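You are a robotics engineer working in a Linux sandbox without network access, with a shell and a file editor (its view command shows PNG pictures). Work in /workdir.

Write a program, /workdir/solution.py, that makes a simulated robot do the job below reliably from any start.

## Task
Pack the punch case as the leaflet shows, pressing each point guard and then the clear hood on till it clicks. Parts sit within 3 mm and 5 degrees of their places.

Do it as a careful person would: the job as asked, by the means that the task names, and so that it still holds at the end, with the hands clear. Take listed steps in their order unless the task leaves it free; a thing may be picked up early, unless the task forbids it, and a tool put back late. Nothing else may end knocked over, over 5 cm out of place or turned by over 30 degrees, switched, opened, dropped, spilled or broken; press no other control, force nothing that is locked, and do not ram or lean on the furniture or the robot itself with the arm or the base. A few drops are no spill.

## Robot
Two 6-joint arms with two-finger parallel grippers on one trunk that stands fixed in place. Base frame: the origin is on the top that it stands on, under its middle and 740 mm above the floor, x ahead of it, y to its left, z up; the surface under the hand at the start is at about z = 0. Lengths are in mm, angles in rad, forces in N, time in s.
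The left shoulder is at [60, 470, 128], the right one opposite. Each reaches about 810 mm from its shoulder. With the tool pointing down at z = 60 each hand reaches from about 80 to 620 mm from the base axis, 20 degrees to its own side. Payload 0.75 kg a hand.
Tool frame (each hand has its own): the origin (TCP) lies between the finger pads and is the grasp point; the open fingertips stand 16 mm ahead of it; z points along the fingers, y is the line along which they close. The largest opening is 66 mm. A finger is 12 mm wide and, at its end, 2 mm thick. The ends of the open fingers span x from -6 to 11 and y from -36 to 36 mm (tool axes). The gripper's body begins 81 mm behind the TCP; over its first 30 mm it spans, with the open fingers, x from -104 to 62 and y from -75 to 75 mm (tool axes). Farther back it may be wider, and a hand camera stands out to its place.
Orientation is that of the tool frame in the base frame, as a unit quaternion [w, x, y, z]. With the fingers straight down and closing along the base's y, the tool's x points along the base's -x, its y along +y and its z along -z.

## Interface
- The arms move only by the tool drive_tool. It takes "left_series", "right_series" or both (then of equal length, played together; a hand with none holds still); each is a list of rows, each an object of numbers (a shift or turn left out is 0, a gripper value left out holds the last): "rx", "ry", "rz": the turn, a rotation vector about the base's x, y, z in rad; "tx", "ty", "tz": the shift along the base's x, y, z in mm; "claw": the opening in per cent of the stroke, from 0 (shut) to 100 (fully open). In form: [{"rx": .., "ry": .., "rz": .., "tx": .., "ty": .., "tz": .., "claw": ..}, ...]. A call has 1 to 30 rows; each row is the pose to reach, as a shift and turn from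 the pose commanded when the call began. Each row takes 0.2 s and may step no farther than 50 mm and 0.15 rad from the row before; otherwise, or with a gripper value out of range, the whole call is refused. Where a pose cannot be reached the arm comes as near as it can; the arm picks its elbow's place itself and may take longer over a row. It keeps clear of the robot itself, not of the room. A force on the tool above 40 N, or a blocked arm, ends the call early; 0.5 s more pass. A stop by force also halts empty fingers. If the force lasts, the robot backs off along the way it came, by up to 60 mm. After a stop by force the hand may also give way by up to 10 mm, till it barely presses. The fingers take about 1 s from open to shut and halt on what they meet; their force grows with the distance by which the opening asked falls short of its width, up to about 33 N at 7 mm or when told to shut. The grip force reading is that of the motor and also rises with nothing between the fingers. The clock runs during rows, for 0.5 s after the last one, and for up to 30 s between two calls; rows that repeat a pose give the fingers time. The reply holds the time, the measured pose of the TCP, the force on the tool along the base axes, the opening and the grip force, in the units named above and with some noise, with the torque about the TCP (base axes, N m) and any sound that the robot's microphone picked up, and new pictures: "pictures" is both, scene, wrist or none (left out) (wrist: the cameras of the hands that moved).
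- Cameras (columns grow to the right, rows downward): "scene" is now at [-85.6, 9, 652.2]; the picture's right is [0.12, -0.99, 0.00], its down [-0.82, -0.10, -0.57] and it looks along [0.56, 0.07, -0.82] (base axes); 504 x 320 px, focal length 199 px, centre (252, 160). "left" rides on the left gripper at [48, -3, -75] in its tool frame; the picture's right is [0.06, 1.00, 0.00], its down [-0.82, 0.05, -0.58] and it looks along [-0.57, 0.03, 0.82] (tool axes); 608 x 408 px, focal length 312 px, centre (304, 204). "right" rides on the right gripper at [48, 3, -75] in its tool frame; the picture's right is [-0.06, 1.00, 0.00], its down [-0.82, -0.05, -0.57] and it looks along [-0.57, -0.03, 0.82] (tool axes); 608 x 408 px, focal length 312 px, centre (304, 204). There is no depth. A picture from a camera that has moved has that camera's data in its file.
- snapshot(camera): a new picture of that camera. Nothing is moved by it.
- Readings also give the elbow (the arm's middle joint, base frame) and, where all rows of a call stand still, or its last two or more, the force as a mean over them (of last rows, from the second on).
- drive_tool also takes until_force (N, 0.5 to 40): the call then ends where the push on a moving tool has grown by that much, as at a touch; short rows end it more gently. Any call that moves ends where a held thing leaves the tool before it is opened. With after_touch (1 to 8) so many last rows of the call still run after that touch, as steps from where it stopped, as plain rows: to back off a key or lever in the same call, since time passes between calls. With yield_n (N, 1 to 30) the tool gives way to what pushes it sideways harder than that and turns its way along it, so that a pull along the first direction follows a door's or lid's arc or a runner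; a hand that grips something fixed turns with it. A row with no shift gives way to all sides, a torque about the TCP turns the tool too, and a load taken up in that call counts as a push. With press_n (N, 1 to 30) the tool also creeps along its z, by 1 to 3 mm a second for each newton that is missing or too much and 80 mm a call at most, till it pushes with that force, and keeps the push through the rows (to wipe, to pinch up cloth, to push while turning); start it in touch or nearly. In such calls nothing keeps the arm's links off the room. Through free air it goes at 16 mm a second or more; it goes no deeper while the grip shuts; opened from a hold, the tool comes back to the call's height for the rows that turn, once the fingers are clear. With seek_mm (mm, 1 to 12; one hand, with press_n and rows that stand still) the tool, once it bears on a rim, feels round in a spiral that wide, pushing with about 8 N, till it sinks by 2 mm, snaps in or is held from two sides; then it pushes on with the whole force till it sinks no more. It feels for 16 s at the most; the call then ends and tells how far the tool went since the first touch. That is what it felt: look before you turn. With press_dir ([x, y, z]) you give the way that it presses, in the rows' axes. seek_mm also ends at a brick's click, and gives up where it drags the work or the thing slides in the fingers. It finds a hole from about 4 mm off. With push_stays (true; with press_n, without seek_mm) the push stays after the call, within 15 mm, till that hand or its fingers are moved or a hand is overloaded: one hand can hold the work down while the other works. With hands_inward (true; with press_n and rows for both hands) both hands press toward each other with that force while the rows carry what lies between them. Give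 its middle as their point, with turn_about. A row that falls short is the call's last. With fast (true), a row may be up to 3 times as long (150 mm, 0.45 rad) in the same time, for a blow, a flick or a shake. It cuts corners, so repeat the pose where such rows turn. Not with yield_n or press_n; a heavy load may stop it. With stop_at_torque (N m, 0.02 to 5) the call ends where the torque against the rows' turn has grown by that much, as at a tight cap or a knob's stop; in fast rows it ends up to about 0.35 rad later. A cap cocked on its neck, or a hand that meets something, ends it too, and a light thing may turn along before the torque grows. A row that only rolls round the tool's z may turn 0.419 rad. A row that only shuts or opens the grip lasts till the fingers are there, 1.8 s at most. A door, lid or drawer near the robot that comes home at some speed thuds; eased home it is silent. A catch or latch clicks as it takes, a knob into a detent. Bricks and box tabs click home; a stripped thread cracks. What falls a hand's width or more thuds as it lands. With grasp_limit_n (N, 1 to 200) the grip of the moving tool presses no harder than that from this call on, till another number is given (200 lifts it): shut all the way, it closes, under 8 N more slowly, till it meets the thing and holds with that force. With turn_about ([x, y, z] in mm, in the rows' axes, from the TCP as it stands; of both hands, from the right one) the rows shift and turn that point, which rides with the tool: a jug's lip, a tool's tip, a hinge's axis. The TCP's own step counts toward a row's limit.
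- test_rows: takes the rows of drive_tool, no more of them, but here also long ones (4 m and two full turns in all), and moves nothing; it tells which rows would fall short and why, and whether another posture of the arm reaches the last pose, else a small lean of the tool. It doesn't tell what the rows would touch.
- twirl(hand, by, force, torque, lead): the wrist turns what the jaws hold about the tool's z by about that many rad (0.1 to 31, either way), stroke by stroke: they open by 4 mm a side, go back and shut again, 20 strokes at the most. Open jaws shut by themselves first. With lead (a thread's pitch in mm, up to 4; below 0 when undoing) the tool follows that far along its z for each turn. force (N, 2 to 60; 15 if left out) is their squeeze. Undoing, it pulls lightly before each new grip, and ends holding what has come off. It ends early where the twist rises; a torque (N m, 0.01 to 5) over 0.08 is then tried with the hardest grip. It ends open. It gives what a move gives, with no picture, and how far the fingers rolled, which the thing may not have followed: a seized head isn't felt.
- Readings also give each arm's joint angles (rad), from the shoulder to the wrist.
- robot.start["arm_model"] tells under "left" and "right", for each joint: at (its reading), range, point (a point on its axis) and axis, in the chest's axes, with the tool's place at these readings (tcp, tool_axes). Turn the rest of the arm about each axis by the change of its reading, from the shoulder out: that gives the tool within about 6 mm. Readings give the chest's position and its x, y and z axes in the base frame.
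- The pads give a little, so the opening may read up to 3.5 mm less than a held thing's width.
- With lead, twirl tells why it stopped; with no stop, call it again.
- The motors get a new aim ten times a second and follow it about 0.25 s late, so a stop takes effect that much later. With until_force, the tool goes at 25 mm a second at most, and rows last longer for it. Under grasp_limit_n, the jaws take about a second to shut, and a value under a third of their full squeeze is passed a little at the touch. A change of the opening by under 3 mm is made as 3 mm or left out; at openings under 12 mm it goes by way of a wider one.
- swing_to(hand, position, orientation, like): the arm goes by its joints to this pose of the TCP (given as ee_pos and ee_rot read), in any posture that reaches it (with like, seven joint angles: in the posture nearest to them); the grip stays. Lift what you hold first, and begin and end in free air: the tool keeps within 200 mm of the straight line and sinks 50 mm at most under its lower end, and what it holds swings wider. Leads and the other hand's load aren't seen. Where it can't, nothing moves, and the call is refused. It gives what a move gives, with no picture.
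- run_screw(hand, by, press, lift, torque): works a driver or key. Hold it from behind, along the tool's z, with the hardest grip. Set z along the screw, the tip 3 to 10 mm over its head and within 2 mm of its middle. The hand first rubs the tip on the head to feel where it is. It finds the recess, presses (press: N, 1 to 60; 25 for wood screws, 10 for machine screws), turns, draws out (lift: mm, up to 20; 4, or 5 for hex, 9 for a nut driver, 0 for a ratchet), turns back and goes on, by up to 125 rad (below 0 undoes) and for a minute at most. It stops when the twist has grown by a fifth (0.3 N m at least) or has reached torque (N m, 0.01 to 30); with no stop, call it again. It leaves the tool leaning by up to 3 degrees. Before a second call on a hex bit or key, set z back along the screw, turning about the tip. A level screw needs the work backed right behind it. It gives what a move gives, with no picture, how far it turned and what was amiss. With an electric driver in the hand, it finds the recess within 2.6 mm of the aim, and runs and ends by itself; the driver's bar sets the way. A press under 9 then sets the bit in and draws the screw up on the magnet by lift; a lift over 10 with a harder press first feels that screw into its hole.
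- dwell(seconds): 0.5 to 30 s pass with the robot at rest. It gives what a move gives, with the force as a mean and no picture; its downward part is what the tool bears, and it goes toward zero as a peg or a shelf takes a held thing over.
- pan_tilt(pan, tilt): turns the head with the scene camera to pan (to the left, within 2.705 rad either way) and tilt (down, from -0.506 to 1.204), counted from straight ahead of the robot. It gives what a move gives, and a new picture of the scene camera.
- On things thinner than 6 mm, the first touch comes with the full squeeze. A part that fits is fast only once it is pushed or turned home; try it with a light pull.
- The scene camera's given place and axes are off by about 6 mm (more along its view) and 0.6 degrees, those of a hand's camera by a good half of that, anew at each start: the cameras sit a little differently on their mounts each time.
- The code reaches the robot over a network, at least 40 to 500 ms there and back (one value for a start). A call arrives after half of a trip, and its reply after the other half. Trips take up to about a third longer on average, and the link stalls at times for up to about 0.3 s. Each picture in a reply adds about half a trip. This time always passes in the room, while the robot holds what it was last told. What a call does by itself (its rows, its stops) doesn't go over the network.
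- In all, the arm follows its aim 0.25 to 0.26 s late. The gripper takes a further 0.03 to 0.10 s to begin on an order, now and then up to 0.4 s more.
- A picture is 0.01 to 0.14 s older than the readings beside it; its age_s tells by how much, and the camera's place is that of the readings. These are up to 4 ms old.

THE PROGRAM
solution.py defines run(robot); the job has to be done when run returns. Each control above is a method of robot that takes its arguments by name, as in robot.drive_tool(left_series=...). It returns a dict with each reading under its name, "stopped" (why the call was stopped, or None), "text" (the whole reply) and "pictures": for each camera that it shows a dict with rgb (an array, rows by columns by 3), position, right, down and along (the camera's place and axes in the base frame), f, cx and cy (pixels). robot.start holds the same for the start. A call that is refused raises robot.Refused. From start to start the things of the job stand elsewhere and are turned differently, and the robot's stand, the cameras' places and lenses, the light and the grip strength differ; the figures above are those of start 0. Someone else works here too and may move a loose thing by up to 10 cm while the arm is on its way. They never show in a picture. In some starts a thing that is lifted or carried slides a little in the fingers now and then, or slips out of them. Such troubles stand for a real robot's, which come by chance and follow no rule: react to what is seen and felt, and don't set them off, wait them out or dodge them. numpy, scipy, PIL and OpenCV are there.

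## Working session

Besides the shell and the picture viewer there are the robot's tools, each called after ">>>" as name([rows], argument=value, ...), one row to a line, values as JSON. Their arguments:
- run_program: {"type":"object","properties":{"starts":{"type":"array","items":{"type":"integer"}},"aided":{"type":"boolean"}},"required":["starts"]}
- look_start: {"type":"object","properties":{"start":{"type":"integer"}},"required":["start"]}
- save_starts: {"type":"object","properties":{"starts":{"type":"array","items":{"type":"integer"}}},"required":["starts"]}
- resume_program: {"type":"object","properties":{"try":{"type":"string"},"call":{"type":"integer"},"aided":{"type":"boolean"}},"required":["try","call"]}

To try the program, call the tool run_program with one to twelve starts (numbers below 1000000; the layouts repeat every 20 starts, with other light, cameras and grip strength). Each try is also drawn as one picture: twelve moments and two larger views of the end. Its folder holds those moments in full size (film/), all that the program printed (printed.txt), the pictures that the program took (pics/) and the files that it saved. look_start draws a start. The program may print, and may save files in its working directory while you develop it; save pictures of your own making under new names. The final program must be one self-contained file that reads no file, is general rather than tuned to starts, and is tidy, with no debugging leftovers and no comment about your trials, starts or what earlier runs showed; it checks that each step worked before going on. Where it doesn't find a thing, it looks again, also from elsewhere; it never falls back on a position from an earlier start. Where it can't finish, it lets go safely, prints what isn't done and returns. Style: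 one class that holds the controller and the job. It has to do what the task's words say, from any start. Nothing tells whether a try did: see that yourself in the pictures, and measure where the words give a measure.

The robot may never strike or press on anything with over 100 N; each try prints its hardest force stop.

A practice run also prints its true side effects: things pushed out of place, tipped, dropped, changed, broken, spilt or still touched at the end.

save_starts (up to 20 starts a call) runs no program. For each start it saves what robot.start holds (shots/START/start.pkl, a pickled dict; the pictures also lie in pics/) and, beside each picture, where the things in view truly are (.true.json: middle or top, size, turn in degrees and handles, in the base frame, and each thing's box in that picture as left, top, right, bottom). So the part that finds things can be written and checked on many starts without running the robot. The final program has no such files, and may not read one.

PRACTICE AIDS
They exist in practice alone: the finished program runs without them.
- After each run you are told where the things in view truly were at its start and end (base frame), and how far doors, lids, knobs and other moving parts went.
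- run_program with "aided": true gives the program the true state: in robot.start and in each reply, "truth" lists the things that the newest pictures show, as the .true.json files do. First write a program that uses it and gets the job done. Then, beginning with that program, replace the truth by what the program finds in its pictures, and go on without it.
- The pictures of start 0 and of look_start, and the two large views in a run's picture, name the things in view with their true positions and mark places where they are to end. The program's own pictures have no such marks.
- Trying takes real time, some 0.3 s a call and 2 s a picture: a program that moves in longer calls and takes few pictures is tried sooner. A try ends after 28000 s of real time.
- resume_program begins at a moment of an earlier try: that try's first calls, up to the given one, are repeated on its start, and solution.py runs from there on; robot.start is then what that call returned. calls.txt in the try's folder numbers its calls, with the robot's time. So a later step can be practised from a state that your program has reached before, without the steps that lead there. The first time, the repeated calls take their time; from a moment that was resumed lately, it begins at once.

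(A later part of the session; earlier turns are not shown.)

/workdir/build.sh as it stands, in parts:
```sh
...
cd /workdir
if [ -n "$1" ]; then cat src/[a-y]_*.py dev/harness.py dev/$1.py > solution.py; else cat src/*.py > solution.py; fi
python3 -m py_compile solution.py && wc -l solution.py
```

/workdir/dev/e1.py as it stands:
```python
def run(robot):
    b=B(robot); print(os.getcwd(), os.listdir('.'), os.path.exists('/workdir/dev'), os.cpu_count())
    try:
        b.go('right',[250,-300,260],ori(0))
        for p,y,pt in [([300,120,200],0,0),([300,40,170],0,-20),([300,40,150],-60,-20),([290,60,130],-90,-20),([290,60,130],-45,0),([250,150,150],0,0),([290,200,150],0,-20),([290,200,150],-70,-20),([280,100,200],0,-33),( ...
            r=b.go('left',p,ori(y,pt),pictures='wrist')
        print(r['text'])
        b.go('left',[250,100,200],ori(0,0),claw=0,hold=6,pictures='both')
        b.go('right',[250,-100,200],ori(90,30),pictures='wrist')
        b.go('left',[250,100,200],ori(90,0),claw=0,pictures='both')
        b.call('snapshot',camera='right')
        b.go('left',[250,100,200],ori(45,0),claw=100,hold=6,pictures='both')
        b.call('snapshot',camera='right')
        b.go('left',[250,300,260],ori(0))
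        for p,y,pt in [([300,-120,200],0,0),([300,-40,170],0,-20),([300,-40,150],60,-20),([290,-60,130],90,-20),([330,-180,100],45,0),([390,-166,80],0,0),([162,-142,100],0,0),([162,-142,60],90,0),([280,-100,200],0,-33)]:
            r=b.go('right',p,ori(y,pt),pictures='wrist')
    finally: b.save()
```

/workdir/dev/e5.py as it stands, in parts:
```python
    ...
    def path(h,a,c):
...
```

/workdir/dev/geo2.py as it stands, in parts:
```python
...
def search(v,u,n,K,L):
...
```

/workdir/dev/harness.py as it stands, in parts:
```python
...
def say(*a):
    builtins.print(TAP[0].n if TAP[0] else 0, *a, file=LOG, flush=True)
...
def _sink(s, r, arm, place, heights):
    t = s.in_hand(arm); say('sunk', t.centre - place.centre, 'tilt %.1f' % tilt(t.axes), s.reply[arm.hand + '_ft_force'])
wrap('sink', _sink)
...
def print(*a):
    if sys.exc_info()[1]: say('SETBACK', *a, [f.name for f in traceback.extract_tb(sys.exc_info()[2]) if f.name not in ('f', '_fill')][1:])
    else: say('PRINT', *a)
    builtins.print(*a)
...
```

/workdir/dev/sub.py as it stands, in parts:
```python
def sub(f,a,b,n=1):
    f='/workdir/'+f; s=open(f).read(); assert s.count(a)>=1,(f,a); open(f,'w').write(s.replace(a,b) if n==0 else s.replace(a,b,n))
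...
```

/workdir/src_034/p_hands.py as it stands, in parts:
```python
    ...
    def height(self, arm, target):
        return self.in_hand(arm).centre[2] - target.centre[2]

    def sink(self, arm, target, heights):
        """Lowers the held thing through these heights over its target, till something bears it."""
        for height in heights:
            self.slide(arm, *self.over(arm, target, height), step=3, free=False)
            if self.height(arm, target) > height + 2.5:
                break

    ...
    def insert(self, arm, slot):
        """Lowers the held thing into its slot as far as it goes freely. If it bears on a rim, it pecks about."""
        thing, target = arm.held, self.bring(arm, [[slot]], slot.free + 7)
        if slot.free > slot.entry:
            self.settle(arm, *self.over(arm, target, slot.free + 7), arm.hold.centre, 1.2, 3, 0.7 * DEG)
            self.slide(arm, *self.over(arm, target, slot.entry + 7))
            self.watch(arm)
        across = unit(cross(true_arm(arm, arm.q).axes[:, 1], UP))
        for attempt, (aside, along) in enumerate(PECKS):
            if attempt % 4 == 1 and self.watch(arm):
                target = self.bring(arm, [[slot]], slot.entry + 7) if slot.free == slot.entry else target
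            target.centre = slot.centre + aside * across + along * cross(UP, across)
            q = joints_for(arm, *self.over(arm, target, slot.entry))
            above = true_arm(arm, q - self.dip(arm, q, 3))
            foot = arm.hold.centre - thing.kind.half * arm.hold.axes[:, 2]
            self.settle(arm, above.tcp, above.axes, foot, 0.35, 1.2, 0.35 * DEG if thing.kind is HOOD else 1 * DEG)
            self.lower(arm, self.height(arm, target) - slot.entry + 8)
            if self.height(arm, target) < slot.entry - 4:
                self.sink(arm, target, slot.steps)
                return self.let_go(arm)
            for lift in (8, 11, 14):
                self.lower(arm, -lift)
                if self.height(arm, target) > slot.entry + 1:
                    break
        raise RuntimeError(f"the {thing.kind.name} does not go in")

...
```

>>> run_program(starts=[60,61,62,65,66,67,69,71,72,73,74,75], aided=false)

```text
start 60: the program ran to its end; ended at 2091 s after 603 calls; force stops 0; side effects: none; picture: runs/034_start60/film.png
truly, at the start (base frame, mm): small order punch middle [264.0, 167.0, 48.0], turned -90.0 degrees; small order punch middle [316.0, 215.0, 48.0], turned -90.0 degrees; medium order punch middle [264.0, 263.0, 48.0], turned -90.0 degrees; medium order punch middle [316.0, 167.0, 48.0], turned -90.0 degrees; large order punch middle [407.0, 166.0, 47.0], turned 115.0 degrees; large order punch middle [393.0, 242.0, 47.0], turned -75.0 degrees; silica gel canister middle [463.0, -103.0, 20.0], turned -157.0 degrees; yellow point guard middle [162.0, -142.0, 8.0], turned -9.0 degrees; yellow point guard middle [398.0, -166.0, 20.0], turned -96.0 degrees; green point guard middle [324.0, -263.0, 24.0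], turned -16.0 degrees; green point guard middle [328.0, -179.0, 24.0], turned 23.0 degrees; clear case hood middle [395.0, 10.0, 53.0], turned -90.0 degrees; case foot middle [290.0, 10.0, 27.0], turned -90.0 degrees; punch case board middle [310.0, 10.0, 11.0], turned -90.0 degrees; punch case leaflet middle [575.0, 10.0, 133.0], turned -90.0 degrees
truly, at the end (base frame, mm): small order punch middle [290.0, 69.0, 55.0], turned -120.0 degrees; small order punch middle [290.0, 98.0, 55.0], turned -79.0 degrees; medium order punch middle [290.0, 10.0, 55.0], turned -132.0 degrees; medium order punch middle [289.0, 40.0, 55.0], turned -98.0 degrees; large order punch middle [289.0, -18.0, 55.0], turned 97.0 degrees; large order punch middle [289.0, -48.0, 55.0], turned -109.0 degrees; silica gel canister middle [290.0, -76.0, 44.0], turned -71.0 degrees; red point guard middle [290.0, 98.0, 83.0], turned 175.0 degrees; red point guard middle [290.0, 69.0, 83.0], turned 32.0 degrees; yellow point guard middle [290.0, 10.0, 83.0], turned -77.0 degrees; yellow point guard middle [289.0, 40.0, 83.0], turned -116.0 degrees; green point guard middle [289.0, -48.0, 83.0], turned 15.0 degrees; green point guard middle [289.0, -18.0, 83.0], turned 42.0 degrees; clear case hood middle [290.0, 11.0, 60.0], turned -90.0 degrees; cloth middle [226.0, -670.0, 21.0], its own corners [[136.0, -755.0, 10.0], [136.0, -649.0, 7.0], [304.0, -665.0, 1.0], [238.0, -773.0, 6.0]], 23% lying open
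setback: the yellow guard is not where it was
the case is packed

start 61: the program ran to its end; ended at 2349 s after 656 calls; force stops 0; side effects: none; picture: runs/034_start61/film.png
truly, at the start (base frame, mm): small order punch middle [164.0, 167.0, 48.0], turned -90.0 degrees; small order punch middle [216.0, 215.0, 48.0], turned -90.0 degrees; medium order punch middle [164.0, 263.0, 48.0], turned -90.0 degrees; medium order punch middle [216.0, 167.0, 48.0], turned -90.0 degrees; large order punch middle [338.0, 183.0, 47.0], turned -39.0 degrees; large order punch middle [231.0, 292.0, 47.0], turned -93.0 degrees; silica gel canister middle [335.0, -147.0, 36.0], turned -65.0 degrees; red point guard middle [129.0, 138.0, 19.0], turned 15.0 degrees; red point guard middle [93.0, -342.0, 7.0], turned -101.0 degrees; yellow point guard middle [99.0, -210.0, 20.0], turned 152.0 degrees; yellow point guard middle [217.0, -164.0, 20.0], turned 17.0 degrees; green point guard middle [249.0, -272.0, 24.0], turned 18.0 degrees; green point guard middle [286.0, -125.0, 24.0], turned 107.0 degrees; clear case hood middle [295.0, 10.0, 53.0], turned -90.0 degrees; punch case leaflet middle [468.0, -7.0, 133.0], turned -90.0 degrees; case foot middle [190.0, 10.0, 27.0], turned -90.0 degrees
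truly, at the end (base frame, mm): small order punch middle [189.0, 97.0, 55.0], turned -75.0 degrees; small order punch middle [190.0, 68.0, 55.0], turned -89.0 degrees; medium order punch middle [190.0, 10.0, 55.0], turned -102.0 degrees; medium order punch middle [190.0, 40.0, 55.0], turned -100.0 degrees; large order punch middle [190.0, -19.0, 55.0], turned 78.0 degrees; silica gel canister middle [190.0, -77.0, 44.0], turned -16.0 degrees; red point guard middle [189.0, 97.0, 83.0], turned 145.0 degrees; red point guard middle [190.0, 68.0, 83.0], turned 90.0 degrees; yellow point guard middle [190.0, 40.0, 83.0], turned -69.0 degrees; yellow point guard middle [190.0, 10.0, 83.0], turned -74.0 degrees; green point guard middle [190.0, -19.0, 83.0], turned 39.0 degrees; green point guard middle [189.0, -48.0, 83.0], turned 142.0 degrees; clear case hood middle [190.0, 10.0, 60.0], turned -90.0 degrees; cloth middle [126.0, -670.0, 21.0], its own corners [[36.0, -755.0, 10.0], [36.0, -649.0, 7.0], [204.0, -665.0, 1.0], [138.0, -773.0, 6.0]], 23% lying open
the case is packed

start 62: the program ran to its end; ended at 2277 s after 666 calls; force stops 0; side effects: none; picture: runs/034_start62/film.png
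truly, at the start (base frame, mm): small order punch middle [264.0, 167.0, 48.0], turned -90.0 degrees; small order punch middle [316.0, 215.0, 48.0], turned -90.0 degrees; medium order punch middle [264.0, 263.0, 48.0], turned -90.0 degrees; medium order punch middle [316.0, 167.0, 48.0], turned -90.0 degrees; large order punch middle [406.0, 221.0, 47.0], turned 109.0 degrees; large order punch middle [375.0, 285.0, 47.0], turned -121.0 degrees; silica gel canister middle [429.0, -177.0, 36.0], turned 142.0 degrees; red point guard middle [252.0, -297.0, 7.0], turned -55.0 degrees; yellow point guard middle [207.0, 73.0, 20.0], turned -78.0 degrees; yellow point guard middle [357.0, -201.0, 20.0], turned 136.0 degrees; green point guard middle [362.0, -255.0, 24.0], turned -56.0 degrees; green point guard middle [344.0, -61.0, 24.0], turned -105.0 degrees; clear case hood middle [395.0, 10.0, 53.0], turned -90.0 degrees; case foot middle [290.0, 10.0, 27.0], turned -90.0 degrees; punch case board middle [310.0, 10.0, 11.0], turned -90.0 degrees; punch case leaflet middle [567.0, 96.0, 133.0], turned -88.0 degrees
truly, at the end (base frame, mm): small order punch middle [290.0, 98.0, 55.0], turned -120.0 degrees; small order punch middle [290.0, 69.0, 55.0], turned -78.0 degrees; medium order punch middle [290.0, 10.0, 55.0], turned -110.0 degrees; medium order punch middle [290.0, 40.0, 55.0], turned -100.0 degrees; silica gel canister middle [290.0, -77.0, 44.0], turned -179.0 degrees; red point guard middle [290.0, 69.0, 83.0], turned 35.0 degrees; red point guard middle [290.0, 98.0, 83.0], turned -145.0 degrees; yellow point guard middle [290.0, 10.0, 83.0], turned 171.0 degrees; yellow point guard middle [290.0, 40.0, 83.0], turned -78.0 degrees; green point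 guard middle [290.0, -18.0, 83.0], turned -14.0 degrees; green point guard middle [290.0, -47.0, 83.0], turned 19.0 degrees; clear case hood middle [290.0, 11.0, 60.0], turned -90.0 degrees; cloth middle [226.0, -670.0, 21.0], its own corners [[136.0, -755.0, 10.0], [136.0, -649.0, 7.0], [304.0, -665.0, 1.0], [238.0, -773.0, 6.0]], 23% lying open
setback: the yellow guard is not where it was
the case is packed

start 65: the program ran to its end; ended at 2222 s after 655 calls; force stops 0; side effects: none; picture: runs/034_start65/film.png
truly, at the start (base frame, mm): small order punch middle [264.0, 167.0, 48.0], turned -90.0 degrees; small order punch middle [316.0, 215.0, 48.0], turned -90.0 degrees; medium order punch middle [264.0, 263.0, 48.0], turned -90.0 degrees; medium order punch middle [316.0, 167.0, 48.0], turned -90.0 degrees; large order punch middle [264.0, 215.0, 48.0], turned -90.0 degrees; large order punch middle [272.0, 345.0, 10.0], turned 178.0 degrees; silica gel canister middle [463.0, -195.0, 20.0], turned 23.0 degrees; red point guard middle [229.0, -104.0, 19.0], turned 65.0 degrees; red point guard middle [210.0, 100.0, 19.0], turned 81.0 degrees; yellow point guard middle [154.0, -39.0, 8.0], turned -37.0 degrees; yellow point guard middle [323.0, -184.0, 20.0], turned 164.0 degrees; green point guard middle [337.0, -298.0, 10.0], turned 174.0 degrees; green point guard middle [280.0, -212.0, 24.0], turned -17.0 degrees; clear case hood middle [412.0, 34.0, 38.0], turned 94.0 degrees; case foot middle [290.0, 10.0, 27.0], turned -90.0 degrees; punch case board middle [310.0, 10.0, 11.0], turned -90.0 degrees
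truly, at the end (base frame, mm): small order punch middle [289.0, 69.0, 55.0], turned -70.0 degrees; small order punch middle [289.0, 98.0, 55.0], turned -60.0 degrees; medium order punch middle [290.0, 11.0, 55.0], turned -122.0 degrees; medium order punch middle [289.0, 40.0, 55.0], turned -98.0 degrees; large order punch middle [290.0, -18.0, 55.0], turned -110.0 degrees; large order punch middle [290.0, -48.0, 55.0], turned 29.0 degrees; silica gel canister middle [289.0, -76.0, 44.0], turned 116.0 degrees; red point guard middle [289.0, 69.0, 83.0], turned 103.0 degrees; red point guard middle [289.0, 98.0, 83.0], turned 163.0 degrees; yellow point guard middle [290.0, 11.0, 83.0], turned -83.0 degrees; yellow point guard middle [289.0, 40.0, 83.0], turned -168.0 degrees; green point guard middle [290.0, -48.0, 83.0], turned -38.0 degrees; green point guard middle [290.0, -18.0, 83.0], turned -11.0 degrees; clear case hood middle [289.0, 11.0, 60.0], turned 90.0 degrees; cloth middle [226.0, -670.0, 21.0], its own corners [[136.0, -755.0, 10.0], [136.0, -649.0, 7.0], [304.0, -665.0, 1.0], [238.0, -773.0, 6.0]], 23% lying open
the case is packed

start 66: the program ran to its end; ended at 2318 s after 647 calls; force stops 0; side effects: none; picture: runs/034_start66/film.png
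truly, at the start (base frame, mm): small order punch middle [164.0, 117.0, 48.0], turned -90.0 degrees; small order punch middle [216.0, 165.0, 48.0], turned -90.0 degrees; medium order punch middle [164.0, 213.0, 48.0], turned -90.0 degrees; medium order punch middle [216.0, 117.0, 48.0], turned -90.0 degrees; large order punch middle [328.0, 4.0, 47.0], turned -50.0 degrees; large order punch middle [200.0, 260.0, 35.0], turned 119.0 degrees; silica gel canister middle [321.0, -63.0, 36.0], turned 162.0 degrees; red point guard middle [54.0, -89.0, 7.0], turned -100.0 degrees; red point guard middle [102.0, -146.0, 19.0], turned 162.0 degrees; yellow point guard middle [57.0, -130.0, 8.0], turned -136.0 degrees; yellow point guard middle [263.0, -143.0, 20.0], turned -153.0 degrees; green point guard middle [234.0, -321.0, 24.0], turned 101.0 degrees; green point guard middle [261.0, 11.0, 24.0], turned 12.0 degrees; clear case hood middle [323.0, 178.0, 38.0], turned 93.0 degrees; punch case leaflet middle [475.0, -40.0, 133.0], turned -90.0 degrees; case foot middle [190.0, -40.0, 27.0], turned -90.0 degrees
truly, at the end (base frame, mm): small order punch middle [190.0, 47.0, 55.0], turned -81.0 degrees; small order punch middle [190.0, 18.0, 55.0], turned -87.0 degrees; medium order punch middle [190.0, -41.0, 55.0], turned -88.0 degrees; medium order punch middle [190.0, -12.0, 55.0], turned -101.0 degrees; large order punch middle [190.0, -70.0, 55.0], turned -40.0 degrees; large order punch middle [190.0, -99.0, 55.0], turned 151.0 degrees; silica gel canister middle [190.0, -128.0, 44.0], turned -176.0 degrees; red point guard middle [190.0, 18.0, 83.0], turned -10.0 degrees; red point guard middle [190.0, 47.0, 83.0], turned -6.0 degrees; yellow point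 guard middle [190.0, -41.0, 83.0], turned -90.0 degrees; yellow point guard middle [190.0, -12.0, 83.0], turned -88.0 degrees; green point guard middle [190.0, -70.0, 83.0], turned 126.0 degrees; green point guard middle [190.0, -99.0, 83.0], turned -51.0 degrees; clear case hood middle [190.0, -41.0, 60.0], turned 90.0 degrees; cloth middle [126.0, -720.0, 21.0], its own corners [[36.0, -805.0, 10.0], [36.0, -699.0, 7.0], [204.0, -715.0, 1.0], [138.0, -823.0, 6.0]], 23% lying open
the case is packed

start 67: the program ran to its end; ended at 2702 s after 806 calls; force stops 0; side effects: none; picture: runs/034_start67/film.png
truly, at the start (base frame, mm): small order punch middle [264.0, 167.0, 48.0], turned -90.0 degrees; small order punch middle [316.0, 215.0, 48.0], turned -90.0 degrees; medium order punch middle [264.0, 263.0, 48.0], turned -90.0 degrees; medium order punch middle [316.0, 167.0, 48.0], turned -90.0 degrees; large order punch middle [352.0, 213.0, 47.0], turned 127.0 degrees; large order punch middle [317.0, 346.0, 10.0], turned -179.0 degrees; silica gel canister middle [424.0, -63.0, 36.0], turned -109.0 degrees; red point guard middle [155.0, 54.0, 7.0], turned -165.0 degrees; red point guard middle [186.0, -258.0, 19.0], turned 120.0 degrees; yellow point guard middle [237.0, -183.0, 20.0], turned -150.0 degrees; yellow point guard middle [469.0, -113.0, 8.0], turned 8.0 degrees; green point guard middle [300.0, -250.0, 24.0], turned -90.0 degrees; green point guard middle [355.0, -52.0, 24.0], turned 43.0 degrees; clear case hood middle [423.0, 128.0, 38.0], turned -98.0 degrees; case foot middle [290.0, 10.0, 27.0], turned -90.0 degrees; punch case board middle [310.0, 10.0, 11.0], turned -90.0 degrees
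truly, at the end (base frame, mm): small order punch middle [290.0, 97.0, 55.0], turned -119.0 degrees; small order punch middle [290.0, 69.0, 55.0], turned -128.0 degrees; medium order punch middle [290.0, 11.0, 55.0], turned -111.0 degrees; medium order punch middle [290.0, 40.0, 55.0], turned -99.0 degrees; large order punch middle [290.0, -18.0, 55.0], turned 97.0 degrees; large order punch middle [290.0, -47.0, 55.0], turned -49.0 degrees; silica gel canister middle [290.0, -76.0, 44.0], turned -89.0 degrees; red point guard middle [290.0, 69.0, 83.0], turned 180.0 degrees; red point guard middle [290.0, 97.0, 83.0], turned -157.0 degrees; yellow point guard middle [290.0, 40.0, 83.0], turned -50.0 degrees; yellow point guard middle [290.0, 11.0, 83.0], turned -169.0 degrees; green point guard middle [290.0, -47.0, 83.0], turned -60.0 degrees; green point guard middle [290.0, -18.0, 83.0], turned -14.0 degrees; clear case hood middle [290.0, 11.0, 60.0], turned -90.0 degrees; cloth middle [226.0, -670.0, 21.0], its own corners [[136.0, -755.0, 10.0], [136.0, -649.0, 7.0], [304.0, -665.0, 1.0], [238.0, -773.0, 6.0]], 23% lying open
the case is packed

start 69: the program ran to its end; ended at 2654 s after 722 calls; force stops 0; side effects: none; picture: runs/034_start69/film.png
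truly, at the start (base frame, mm): small order punch middle [164.0, 167.0, 48.0], turned -90.0 degrees; small order punch middle [216.0, 215.0, 48.0], turned -90.0 degrees; medium order punch middle [164.0, 263.0, 48.0], turned -90.0 degrees; medium order punch middle [216.0, 167.0, 48.0], turned -90.0 degrees; large order punch middle [164.0, 215.0, 48.0], turned -90.0 degrees; large order punch middle [223.0, 292.0, 47.0], turned 135.0 degrees; silica gel canister middle [192.0, -202.0, 36.0], turned -122.0 degrees; red point guard middle [108.0, -155.0, 19.0], turned 75.0 degrees; red point guard middle [84.0, 38.0, 19.0], turned 85.0 degrees; yellow point guard middle [136.0, -19.0, 20.0], turned 7.0 degrees; yellow point guard middle [370.0, -125.0, 13.0], turned 23.0 degrees; green point guard middle [158.0, -148.0, 24.0], turned -15.0 degrees; green point guard middle [254.0, -125.0, 24.0], turned 70.0 degrees; clear case hood middle [279.0, 88.0, 38.0], turned -92.0 degrees; punch case leaflet middle [475.0, 10.0, 133.0], turned -90.0 degrees; case foot middle [190.0, 10.0, 27.0], turned -90.0 degrees
truly, at the end (base frame, mm): small order punch middle [189.0, 97.0, 55.0], turned -71.0 degrees; small order punch middle [190.0, 68.0, 55.0], turned 110.0 degrees; medium order punch middle [190.0, 10.0, 55.0], turned -89.0 degrees; medium order punch middle [189.0, 39.0, 55.0], turned 20.0 degrees; large order punch middle [190.0, -48.0, 55.0], turned -101.0 degrees; large order punch middle [189.0, -19.0, 55.0], turned 119.0 degrees; silica gel canister middle [190.0, -77.0, 44.0], turned -108.0 degrees; red point guard middle [189.0, 97.0, 83.0], turned 142.0 degrees; red point guard middle [190.0, 68.0, 83.0], turned 70.0 degrees; yellow point guard middle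 [189.0, 39.0, 83.0], turned -79.0 degrees; yellow point guard middle [190.0, 10.0, 83.0], turned 73.0 degrees; green point guard middle [190.0, -48.0, 83.0], turned -17.0 degrees; green point guard middle [189.0, -19.0, 83.0], turned 83.0 degrees; clear case hood middle [189.0, 10.0, 60.0], turned -90.0 degrees; cloth middle [126.0, -670.0, 21.0], its own corners [[36.0, -755.0, 10.0], [36.0, -649.0, 7.0], [204.0, -665.0, 1.0], [138.0, -773.0, 6.0]], 23% lying open
the case is packed

start 71: the program ran to its end; ended at 2273 s after 652 calls; force stops 0; side effects: none; picture: runs/034_start71/film.png
truly, at the start (base frame, mm): small order punch middle [264.0, 167.0, 48.0], turned -90.0 degrees; small order punch middle [316.0, 215.0, 48.0], turned -90.0 degrees; medium order punch middle [264.0, 263.0, 48.0], turned -90.0 degrees; medium order punch middle [316.0, 167.0, 48.0], turned -90.0 degrees; large order punch middle [439.0, 178.0, 47.0], turned -80.0 degrees; large order punch middle [267.0, 351.0, 10.0], turned -180.0 degrees; silica gel canister middle [424.0, -129.0, 36.0], turned -143.0 degrees; red point guard middle [207.0, 77.0, 19.0], turned 168.0 degrees; red point guard middle [157.0, -267.0, 7.0], turned -148.0 degrees; yellow point guard middle [235.0, -41.0, 20.0], turned 161.0 degrees; yellow point guard middle [400.0, -19.0, 20.0], turned -139.0 degrees; green point guard middle [456.0, -282.0, 10.0], turned -113.0 degrees; green point guard middle [306.0, -200.0, 24.0], turned -178.0 degrees; clear case hood middle [377.0, 117.0, 38.0], turned -91.0 degrees; case foot middle [290.0, 10.0, 27.0], turned -90.0 degrees; punch case board middle [310.0, 10.0, 11.0], turned -90.0 degrees
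truly, at the end (base frame, mm): small order punch middle [290.0, 98.0, 55.0], turned -107.0 degrees; small order punch middle [290.0, 69.0, 55.0], turned -140.0 degrees; medium order punch middle [289.0, 11.0, 55.0], turned -121.0 degrees; medium order punch middle [289.0, 40.0, 55.0], turned 31.0 degrees; large order punch middle [290.0, -48.0, 55.0], turned 31.0 degrees; large order punch middle [290.0, -18.0, 55.0], turned 53.0 degrees; silica gel canister middle [289.0, -76.0, 44.0], turned -109.0 degrees; red point guard middle [290.0, 98.0, 83.0], turned -168.0 degrees; red point guard middle [290.0, 69.0, 83.0], turned -164.0 degrees; yellow point guard middle [289.0, 11.0, 83.0], turned -46.0 degrees; yellow point guard middle [289.0, 40.0, 83.0], turned -111.0 degrees; green point guard middle [290.0, -48.0, 83.0], turned 104.0 degrees; green point guard middle [290.0, -18.0, 83.0], turned -162.0 degrees; clear case hood middle [290.0, 11.0, 60.0], turned -90.0 degrees; cloth middle [226.0, -670.0, 21.0], its own corners [[136.0, -755.0, 10.0], [136.0, -649.0, 7.0], [304.0, -665.0, 1.0], [238.0, -773.0, 6.0]], 23% lying open
the case is packed

start 72: the program ran to its end; ended at 3033 s after 957 calls; force stops 0; side effects: none; picture: runs/034_start72/film.png
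truly, at the start (base frame, mm): small order punch middle [164.0, 117.0, 48.0], turned -90.0 degrees; small order punch middle [216.0, 165.0, 48.0], turned -90.0 degrees; medium order punch middle [164.0, 213.0, 48.0], turned -90.0 degrees; medium order punch middle [216.0, 117.0, 48.0], turned -90.0 degrees; large order punch middle [251.0, 125.0, 47.0], turned -90.0 degrees; large order punch middle [200.0, 242.0, 47.0], turned -166.0 degrees; silica gel canister middle [293.0, -207.0, 36.0], turned -75.0 degrees; red point guard middle [61.0, -204.0, 7.0], turned 91.0 degrees; red point guard middle [39.0, -274.0, 7.0], turned -31.0 degrees; yellow point guard middle [55.0, -115.0, 8.0], turned 55.0 degrees; yellow point guard middle [288.0, -252.0, 20.0], turned -148.0 degrees; green point guard middle [301.0, -294.0, 24.0], turned -2.0 degrees; green point guard middle [183.0, -218.0, 24.0], turned -4.0 degrees; clear case hood middle [295.0, -40.0, 53.0], turned -90.0 degrees; punch case leaflet middle [457.0, -73.0, 133.0], turned -92.0 degrees; case foot middle [190.0, -40.0, 27.0], turned -90.0 degrees
truly, at the end (base frame, mm): medium order punch middle [190.0, -41.0, 55.0], turned -42.0 degrees; medium order punch middle [190.0, -12.0, 55.0], turned -160.0 degrees; large order punch middle [190.0, -70.0, 55.0], turned -112.0 degrees; large order punch middle [190.0, -99.0, 55.0], turned 1.0 degrees; silica gel canister middle [190.0, -128.0, 44.0], turned -50.0 degrees; red point guard middle [190.0, 18.0, 83.0], turned -93.0 degrees; red point guard middle [190.0, 46.0, 83.0], turned 179.0 degrees; yellow point guard middle [190.0, -41.0, 83.0], turned -112.0 degrees; yellow point guard middle [190.0, -12.0, 83.0], turned -31.0 degrees; green point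 guard middle [190.0, -70.0, 83.0], turned 36.0 degrees; green point guard middle [190.0, -99.0, 83.0], turned -8.0 degrees; clear case hood middle [190.0, -40.0, 60.0], turned -90.0 degrees; cloth middle [126.0, -720.0, 21.0], its own corners [[36.0, -805.0, 10.0], [36.0, -699.0, 7.0], [204.0, -715.0, 1.0], [138.0, -823.0, 6.0]], 23% lying open
setback: the hand is held off its place
setback: the large punch does not go in
the case is packed

start 73: the program ran to its end; ended at 2343 s after 663 calls; force stops 0; side effects: none; picture: runs/034_start73/film.png
truly, at the start (base frame, mm): small order punch middle [164.0, 167.0, 48.0], turned -90.0 degrees; small order punch middle [216.0, 215.0, 48.0], turned -90.0 degrees; medium order punch middle [164.0, 263.0, 48.0], turned -90.0 degrees; medium order punch middle [216.0, 167.0, 48.0], turned -90.0 degrees; large order punch middle [269.0, 210.0, 47.0], turned 3.0 degrees; large order punch middle [243.0, 311.0, 35.0], turned -71.0 degrees; silica gel canister middle [180.0, -132.0, 36.0], turned 157.0 degrees; red point guard middle [60.0, 109.0, 7.0], turned -116.0 degrees; red point guard middle [100.0, -115.0, 19.0], turned 115.0 degrees; yellow point guard middle [121.0, -85.0, 20.0], turned 169.0 degrees; yellow point guard middle [258.0, -164.0, 20.0], turned -166.0 degrees; green point guard middle [254.0, -256.0, 24.0], turned -81.0 degrees; green point guard middle [353.0, -103.0, 12.0], turned 94.0 degrees; clear case hood middle [295.0, 10.0, 53.0], turned -90.0 degrees; punch case leaflet middle [476.0, 13.0, 133.0], turned -90.0 degrees; case foot middle [190.0, 10.0, 27.0], turned -90.0 degrees
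truly, at the end (base frame, mm): small order punch middle [190.0, 98.0, 55.0], turned -79.0 degrees; small order punch middle [190.0, 68.0, 55.0], turned -71.0 degrees; medium order punch middle [190.0, 11.0, 55.0], turned -102.0 degrees; medium order punch middle [190.0, 39.0, 55.0], turned -102.0 degrees; large order punch middle [189.0, -19.0, 55.0], turned -102.0 degrees; silica gel canister middle [190.0, -77.0, 44.0], turned 163.0 degrees; red point guard middle [190.0, 68.0, 83.0], turned 101.0 degrees; red point guard middle [190.0, 98.0, 83.0], turned 148.0 degrees; yellow point guard middle [190.0, 39.0, 83.0], turned -69.0 degrees; yellow point guard middle [190.0, 11.0, 83.0], turned -92.0 degrees; green point guard middle [189.0, -19.0, 83.0], turned -60.0 degrees; green point guard middle [189.0, -47.0, 83.0], turned -8.0 degrees; clear case hood middle [190.0, 11.0, 60.0], turned -90.0 degrees; cloth middle [126.0, -670.0, 21.0], its own corners [[36.0, -755.0, 10.0], [36.0, -649.0, 7.0], [204.0, -665.0, 1.0], [138.0, -773.0, 6.0]], 23% lying open
the case is packed

start 74: the program ran to its end; ended at 2277 s after 691 calls; force stops 0; side effects: none; picture: runs/034_start74/film.png
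truly, at the start (base frame, mm): small order punch middle [264.0, 167.0, 48.0], turned -90.0 degrees; small order punch middle [316.0, 215.0, 48.0], turned -90.0 degrees; medium order punch middle [264.0, 263.0, 48.0], turned -90.0 degrees; medium order punch middle [316.0, 167.0, 48.0], turned -90.0 degrees; large order punch middle [382.0, 164.0, 47.0], turned -118.0 degrees; large order punch middle [365.0, 342.0, 10.0], turned 2.0 degrees; silica gel canister middle [281.0, -136.0, 36.0], turned 113.0 degrees; red point guard middle [153.0, -253.0, 7.0], turned -179.0 degrees; red point guard middle [216.0, -48.0, 19.0], turned -164.0 degrees; yellow point guard middle [193.0, -93.0, 20.0], turned -140.0 degrees; yellow point guard middle [433.0, -195.0, 20.0], turned 134.0 degrees; green point guard middle [249.0, -248.0, 24.0], turned 89.0 degrees; green point guard middle [328.0, -184.0, 24.0], turned -118.0 degrees; clear case hood middle [395.0, -46.0, 38.0], turned -99.0 degrees; case foot middle [290.0, 10.0, 27.0], turned -90.0 degrees; punch case board middle [310.0, 10.0, 11.0], turned -90.0 degrees
truly, at the end (base frame, mm): small order punch middle [290.0, 97.0, 55.0], turned -70.0 degrees; small order punch middle [289.0, 69.0, 55.0], turned -78.0 degrees; medium order punch middle [289.0, 10.0, 55.0], turned -107.0 degrees; medium order punch middle [290.0, 40.0, 55.0], turned -98.0 degrees; large order punch middle [289.0, -18.0, 55.0], turned -138.0 degrees; large order punch middle [290.0, -47.0, 55.0], turned 129.0 degrees; silica gel canister middle [290.0, -77.0, 44.0], turned 142.0 degrees; red point guard middle [289.0, 69.0, 83.0], turned -90.0 degrees; red point guard middle [290.0, 97.0, 83.0], turned 133.0 degrees; yellow point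 guard middle [289.0, 10.0, 83.0], turned -101.0 degrees; yellow point guard middle [290.0, 40.0, 83.0], turned -79.0 degrees; green point guard middle [290.0, -47.0, 83.0], turned 110.0 degrees; green point guard middle [289.0, -18.0, 83.0], turned -110.0 degrees; clear case hood middle [290.0, 11.0, 60.0], turned -90.0 degrees; cloth middle [226.0, -670.0, 21.0], its own corners [[136.0, -755.0, 10.0], [136.0, -649.0, 7.0], [304.0, -665.0, 1.0], [238.0, -773.0, 6.0]], 23% lying open
the case is packed

start 75: the program ran to its end; ended at 2255 s after 674 calls; force stops 0; side effects: none; picture: runs/034_start75/film.png
truly, at the start (base frame, mm): small order punch middle [314.0, 167.0, 48.0], turned -90.0 degrees; small order punch middle [366.0, 215.0, 48.0], turned -90.0 degrees; medium order punch middle [314.0, 263.0, 48.0], turned -90.0 degrees; medium order punch middle [366.0, 167.0, 48.0], turned -90.0 degrees; large order punch middle [314.0, 215.0, 48.0], turned -90.0 degrees; large order punch middle [402.0, 250.0, 47.0], turned 21.0 degrees; silica gel canister middle [501.0, -199.0, 24.0], turned -68.0 degrees; red point guard middle [289.0, 72.0, 19.0], turned 115.0 degrees; red point guard middle [233.0, -276.0, 19.0], turned 107.0 degrees; yellow point guard middle [266.0, 34.0, 20.0], turned 132.0 degrees; yellow point guard middle [461.0, -208.0, 20.0], turned 134.0 degrees; green point guard middle [406.0, -321.0, 12.0], turned 147.0 degrees; green point guard middle [391.0, -172.0, 24.0], turned -172.0 degrees; clear case hood middle [462.0, -49.0, 38.0], turned 80.0 degrees; case foot middle [340.0, 10.0, 27.0], turned -90.0 degrees; punch case board middle [360.0, 10.0, 11.0], turned -90.0 degrees
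truly, at the end (base frame, mm): small order punch middle [340.0, 98.0, 55.0], turned -61.0 degrees; small order punch middle [339.0, 68.0, 55.0], turned -50.0 degrees; medium order punch middle [340.0, 10.0, 55.0], turned -135.0 degrees; medium order punch middle [340.0, 39.0, 55.0], turned -98.0 degrees; large order punch middle [340.0, -48.0, 55.0], turned -162.0 degrees; large order punch middle [340.0, -18.0, 55.0], turned -17.0 degrees; silica gel canister middle [339.0, -76.0, 44.0], turned -64.0 degrees; red point guard middle [339.0, 68.0, 83.0], turned 103.0 degrees; red point guard middle [340.0, 98.0, 83.0], turned -93.0 degrees; yellow point guard middle [340.0, 39.0, 83.0], turned 101.0 degrees; yellow point guard middle [340.0, 10.0, 83.0], turned -103.0 degrees; green point guard middle [340.0, -48.0, 83.0], turned -125.0 degrees; green point guard middle [340.0, -18.0, 83.0], turned -150.0 degrees; clear case hood middle [340.0, 10.0, 60.0], turned 90.0 degrees; cloth middle [276.0, -670.0, 21.0], its own corners [[186.0, -755.0, 10.0], [186.0, -649.0, 7.0], [354.0, -665.0, 1.0], [288.0, -773.0, 6.0]], 23% lying open
the case is packed
```

View /workdir/runs/034_start72/film.png

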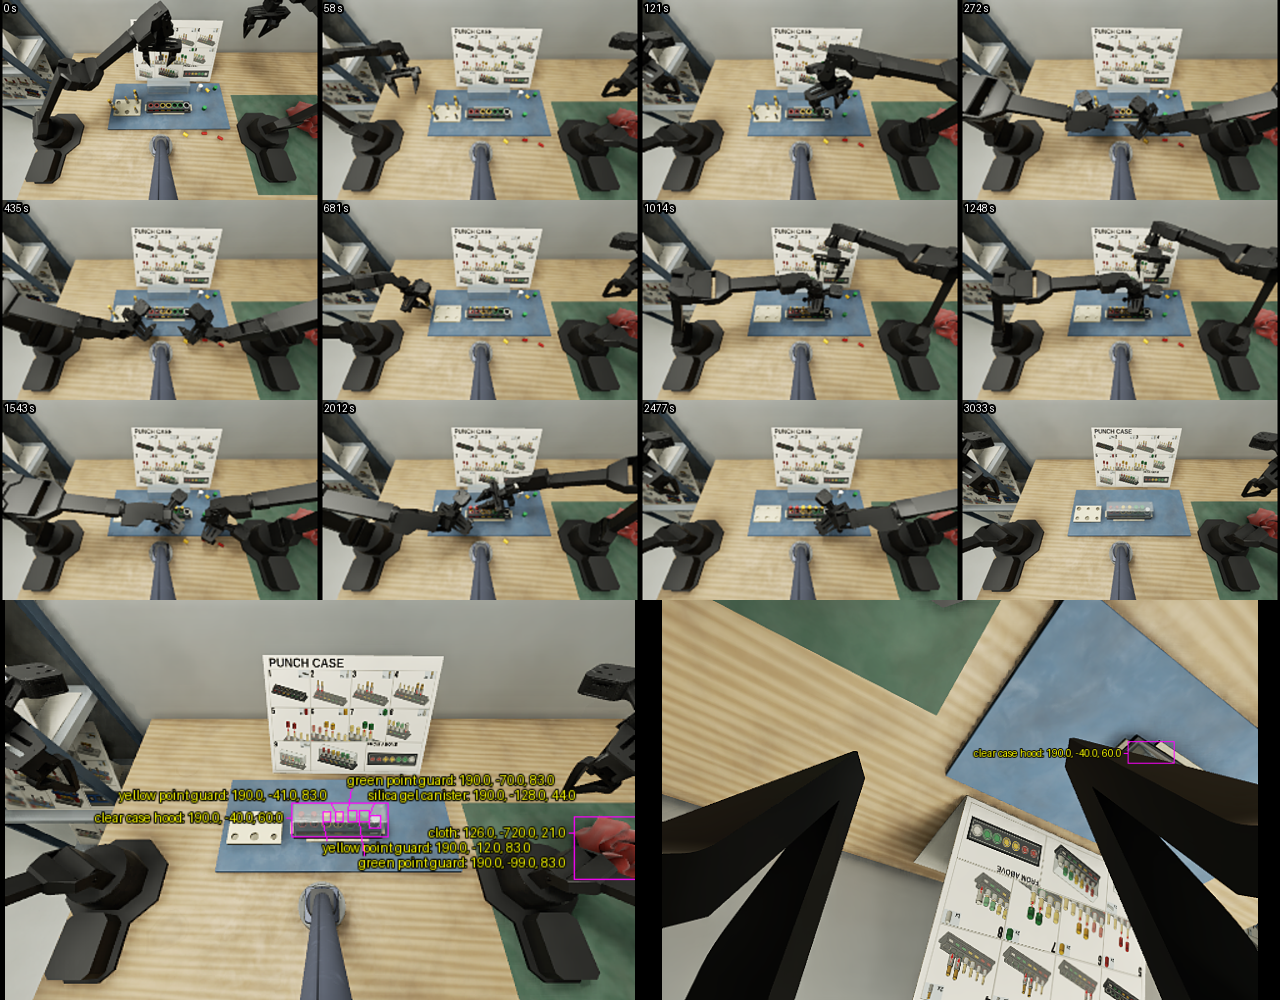

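```bash
cd /workdir; ls runs/034_start72 runs/034_start72/film; ls runs/034_start72/pics | wc -l; ls runs/034_start72/pics | tail -8; head -5 runs/034_start72/calls.txt | cut -c1-250; for d in runs/034_start*; do echo "$d snaps $(grep -c -i snap $d/calls.txt)"; done
```

```text
runs/034_start72:
calls.txt
film
film.png
pics
printed.txt
solution.py

runs/034_start72/film:
00_0s.png
01_58s.png
02_121s.png
03_272s.png
04_435s.png
05_681s.png
06_1014s.png
07_1248s.png
08_1543s.png
09_2012s.png
10_2477s.png
11_3033s.png
492
971_right.json
971_right.png
972_right.json
972_right.png
974_right.json
974_right.png
976_right.json
976_right.png
1 4.8 s drive_tool
2 5.6 s swing_to
3 9.2 s drive_tool
4 10.0 s swing_to
5 11.1 s pan_tilt
runs/034_start60 snaps 0
runs/034_start61 snaps 0
runs/034_start62 snaps 0
runs/034_start65 snaps 0
runs/034_start66 snaps 0
runs/034_start67 snaps 0
runs/034_start69 snaps 0
runs/034_start71 snaps 0
runs/034_start72 snaps 0
runs/034_start73 snaps 0
runs/034_start74 snaps 0
runs/034_start75 snaps 0
```

```bash
cd /workdir; cat > dev/t91.py <<'E'
import sys,glob,json,cv2,numpy as np,os
run=sys.argv[1];tiles=[]
for s in sys.argv[2].split(','):
    fs=sorted(glob.glob(f'/workdir/runs/{run}_start{s}/pics/*.png'),key=lambda f:int(os.path.basename(f).split('_')[0]))
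    row=[]
    for f in fs[-2:]:
        im=cv2.imread(f);im=cv2.resize(im[10:330,64:544],(420,280),interpolation=cv2.INTER_AREA);cv2.putText(im,s+' '+os.path.basename(f)[:-4],(4,16),0,0.55,(0,0,255),2);row.append(im)
    tiles.append(np.vstack(row))
cv2.imwrite('/workdir/v/m.png',np.hstack(tiles))
E
python3 dev/t91.py 034 61,62,72,73; cat runs/034_start72/pics/976_right.json | head -c 600; tail -3 runs/034_start72/calls.txt
```

```text
{"position": [187.2, -87.9, 196.2], "right": [-0.9911, 0.1332, -0.0016], "down": [0.1093, 0.8202, 0.5615], "along": [0.0761, 0.5564, -0.8275], "f": 312.2, "cx": 304.0, "cy": 204.0, "age_s": 0.071}955 3026.9 s drive_tool
956 3029.1 s drive_tool
957 3033.0 s drive_tool
```

View /workdir/v/m.png

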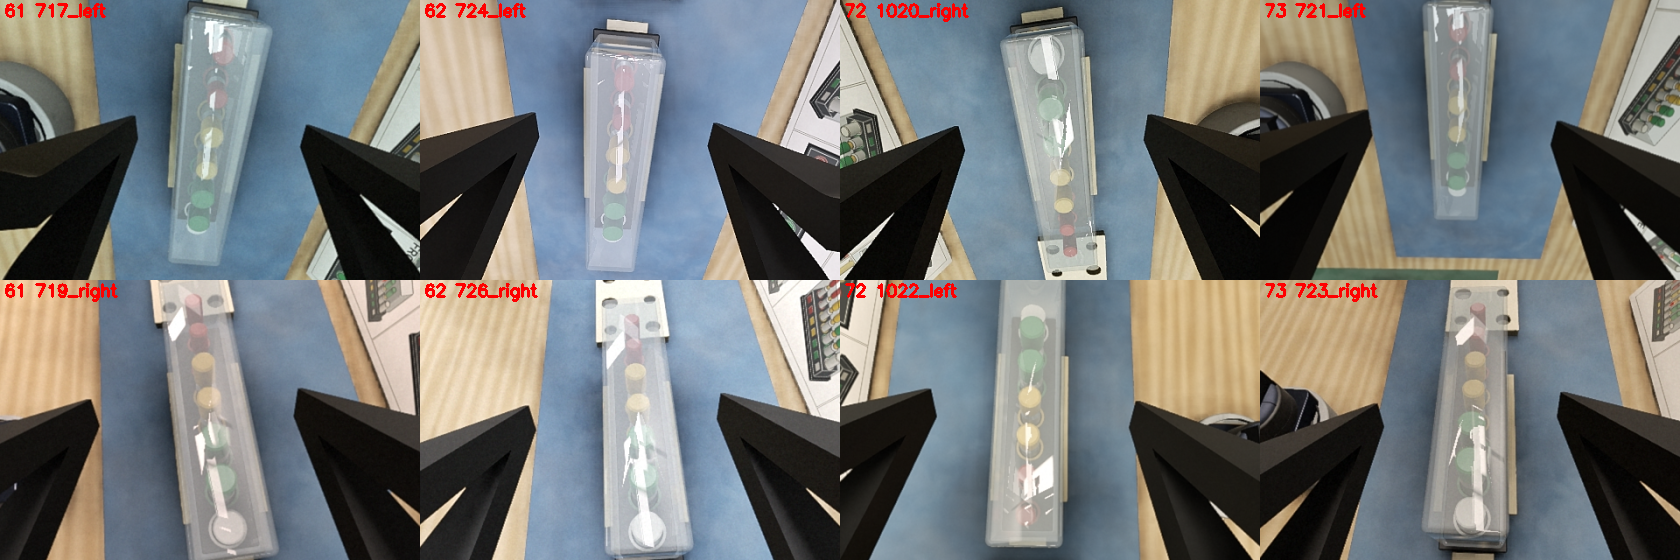

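```bash
cd /workdir; cat > dev/t92.py <<'E'
import re,glob,sys,numpy as np
rows=[]
for f in sorted(glob.glob('/workdir/runs/%s_start*/trace.txt'%sys.argv[1])):
    slot=0;last=None;hand='';k=0
    for l in open(f):
        m=re.search(r'=== slot (\d+)',l)
        if m: slot=int(m[1]);last=None;k=0
        m=re.search(r'MOVE .* (left|right) w',l)
        if m: hand=m[1]
        if slot>5: continue
        m=re.search(r'lower (-?[\d.]+) foot \[([^\]]*)\]',l)
        if m:
            d=float(m[1]);p=np.array(m[2].split(),float)-[0,87-29*slot,42]
            if d<=-8 and last is not None: rows.append((0,k,slot,hand=='left',*last));last=None;k+=1
            elif d>0: last=p
        if ' sunk ' in l and last is not None: rows.append((1,k,slot,hand=='left',*last));last=None
R=np.array(rows);off=np.hypot(R[:,4],R[:,5]);dep=-R[:,6]
print('depth rows x offset cols',[0,.4,.8,1.2,1.6,2,4])
for a in np.arange(0,10,.5): print(a,np.histogram(off[(dep>=a)&(dep<a+.5)],[0,.4,.8,1.2,1.6,2,4])[0])
for s in range(6): print('slot',s,'first try ok',R[(R[:,2]==s)&(R[:,1]==0),0].mean().round(2),'n fails',((R[:,2]==s)&(R[:,0]==0)).sum(),'left',R[R[:,2]==s,3].mean().round(2))
print('in  mean xy',R[R[:,0]==1,4:6].mean(0).round(2),R[R[:,0]==1,4:6].std(0).round(2))
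n=(R[:,0]==0)&(R[:,1]<2);print('no(first two) mean xy',R[n,4:6].mean(0).round(2),R[n,4:6].std(0).round(2))
E
python3 dev/t92.py '03[03]'
```

```text
depth rows x offset cols [0, 0.4, 0.8, 1.2, 1.6, 2, 4]
0.0 [0 0 0 0 0 1]
0.5 [0 0 0 0 0 0]
1.0 [1 1 1 1 0 0]
1.5 [0 1 5 3 2 1]
2.0 [ 1 10 10  5  0  0]
2.5 [3 7 1 0 0 0]
3.0 [2 2 3 1 0 0]
3.5 [0 1 3 0 0 0]
4.0 [1 4 3 0 0 0]
4.5 [1 2 4 1 0 0]
5.0 [1 5 8 4 0 0]
5.5 [1 4 9 0 0 0]
6.0 [ 1 11  2  3  0  0]
6.5 [1 9 5 4 0 0]
7.0 [ 3  5 11  3  0  0]
7.5 [1 9 5 2 1 0]
8.0 [0 8 4 0 0 0]
8.5 [1 3 2 1 0 0]
9.0 [0 0 1 0 0 0]
9.5 [0 0 0 0 0 0]
slot 0 first try ok 0.84 n fails 8 left 1.0
slot 1 first try ok 0.67 n fails 14 left 1.0
slot 2 first try ok 0.92 n fails 3 left 1.0
slot 3 first try ok 0.68 n fails 10 left 0.97
slot 4 first try ok 0.6 n fails 15 left 0.92
slot 5 first try ok 0.75 n fails 17 left 0.76
in  mean xy [-0.33  0.66] [0.32 0.38]
no(first two) mean xy [-0.22  0.46] [0.37 0.66]
```

```bash
cd /workdir; python3 - <<'E'
import sys; sys.path.insert(0,'/workdir/dev')
from sub import *
sub('src/p_hands.py',"""            if self.height(arm, target) < slot.entry - 4:
""","""            inside = slot.entry - (4 if slot.snaps else 5)
            if inside < self.height(arm, target) < slot.entry - 2 and not slot.snaps:
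                # The shoulder lowers on an arc, on which a part may stall against the hole's wall.
                self.sink(arm, target, [slot.entry - 11])
            if self.height(arm, target) < inside:
""")
sub('dev/harness.py',"say('sunk', t.centre - place.centre,","say('sunk' if len(heights) > 1 else 'pushed', t.centre - place.centre,")
E
./build.sh x_all; sed -n '/def insert/,/def let_go/p' src/p_hands.py
```

```text
2526 solution.py
    def insert(self, arm, slot):
        """Lowers the held thing into its slot as far as it goes freely. If it bears on a rim, it pecks about."""
        thing, target = arm.held, self.bring(arm, [[slot]], slot.free + 7)
        if slot.free > slot.entry:
            self.settle(arm, *self.over(arm, target, slot.free + 7), arm.hold.centre, 1.2, 3, 0.7 * DEG)
            self.slide(arm, *self.over(arm, target, slot.entry + 7))
            self.watch(arm)
        across = unit(cross(true_arm(arm, arm.q).axes[:, 1], UP))
        for attempt, (aside, along) in enumerate(PECKS):
            if attempt % 4 == 1 and self.watch(arm):
                target = self.bring(arm, [[slot]], slot.entry + 7) if slot.free == slot.entry else target
            target.centre = slot.centre + aside * across + along * cross(UP, across)
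            q = joints_for(arm, *self.over(arm, target, slot.entry))
            above = true_arm(arm, q - self.dip(arm, q, 3))
            foot = arm.hold.centre - thing.kind.half * arm.hold.axes[:, 2]
            self.settle(arm, above.tcp, above.axes, foot, 0.35, 1.2, 0.35 * DEG if thing.kind is HOOD else 1 * DEG)
            self.lower(arm, self.height(arm, target) - slot.entry + 8)
            inside = slot.entry - (4 if slot.snaps else 5)
            if inside < self.height(arm, target) < slot.entry - 2 and not slot.snaps:
                # The shoulder lowers on an arc, on which a part may stall against the hole's wall.
                self.sink(arm, target, [slot.entry - 11])
            if self.height(arm, target) < inside:
                self.sink(arm, target, slot.steps)
                return self.let_go(arm)
            for lift in (8, 11, 14):
                self.lower(arm, -lift)
                if self.height(arm, target) > slot.entry + 1:
                    break
        raise RuntimeError(f"the {thing.kind.name} does not go in")

    def let_go(self, arm):
```

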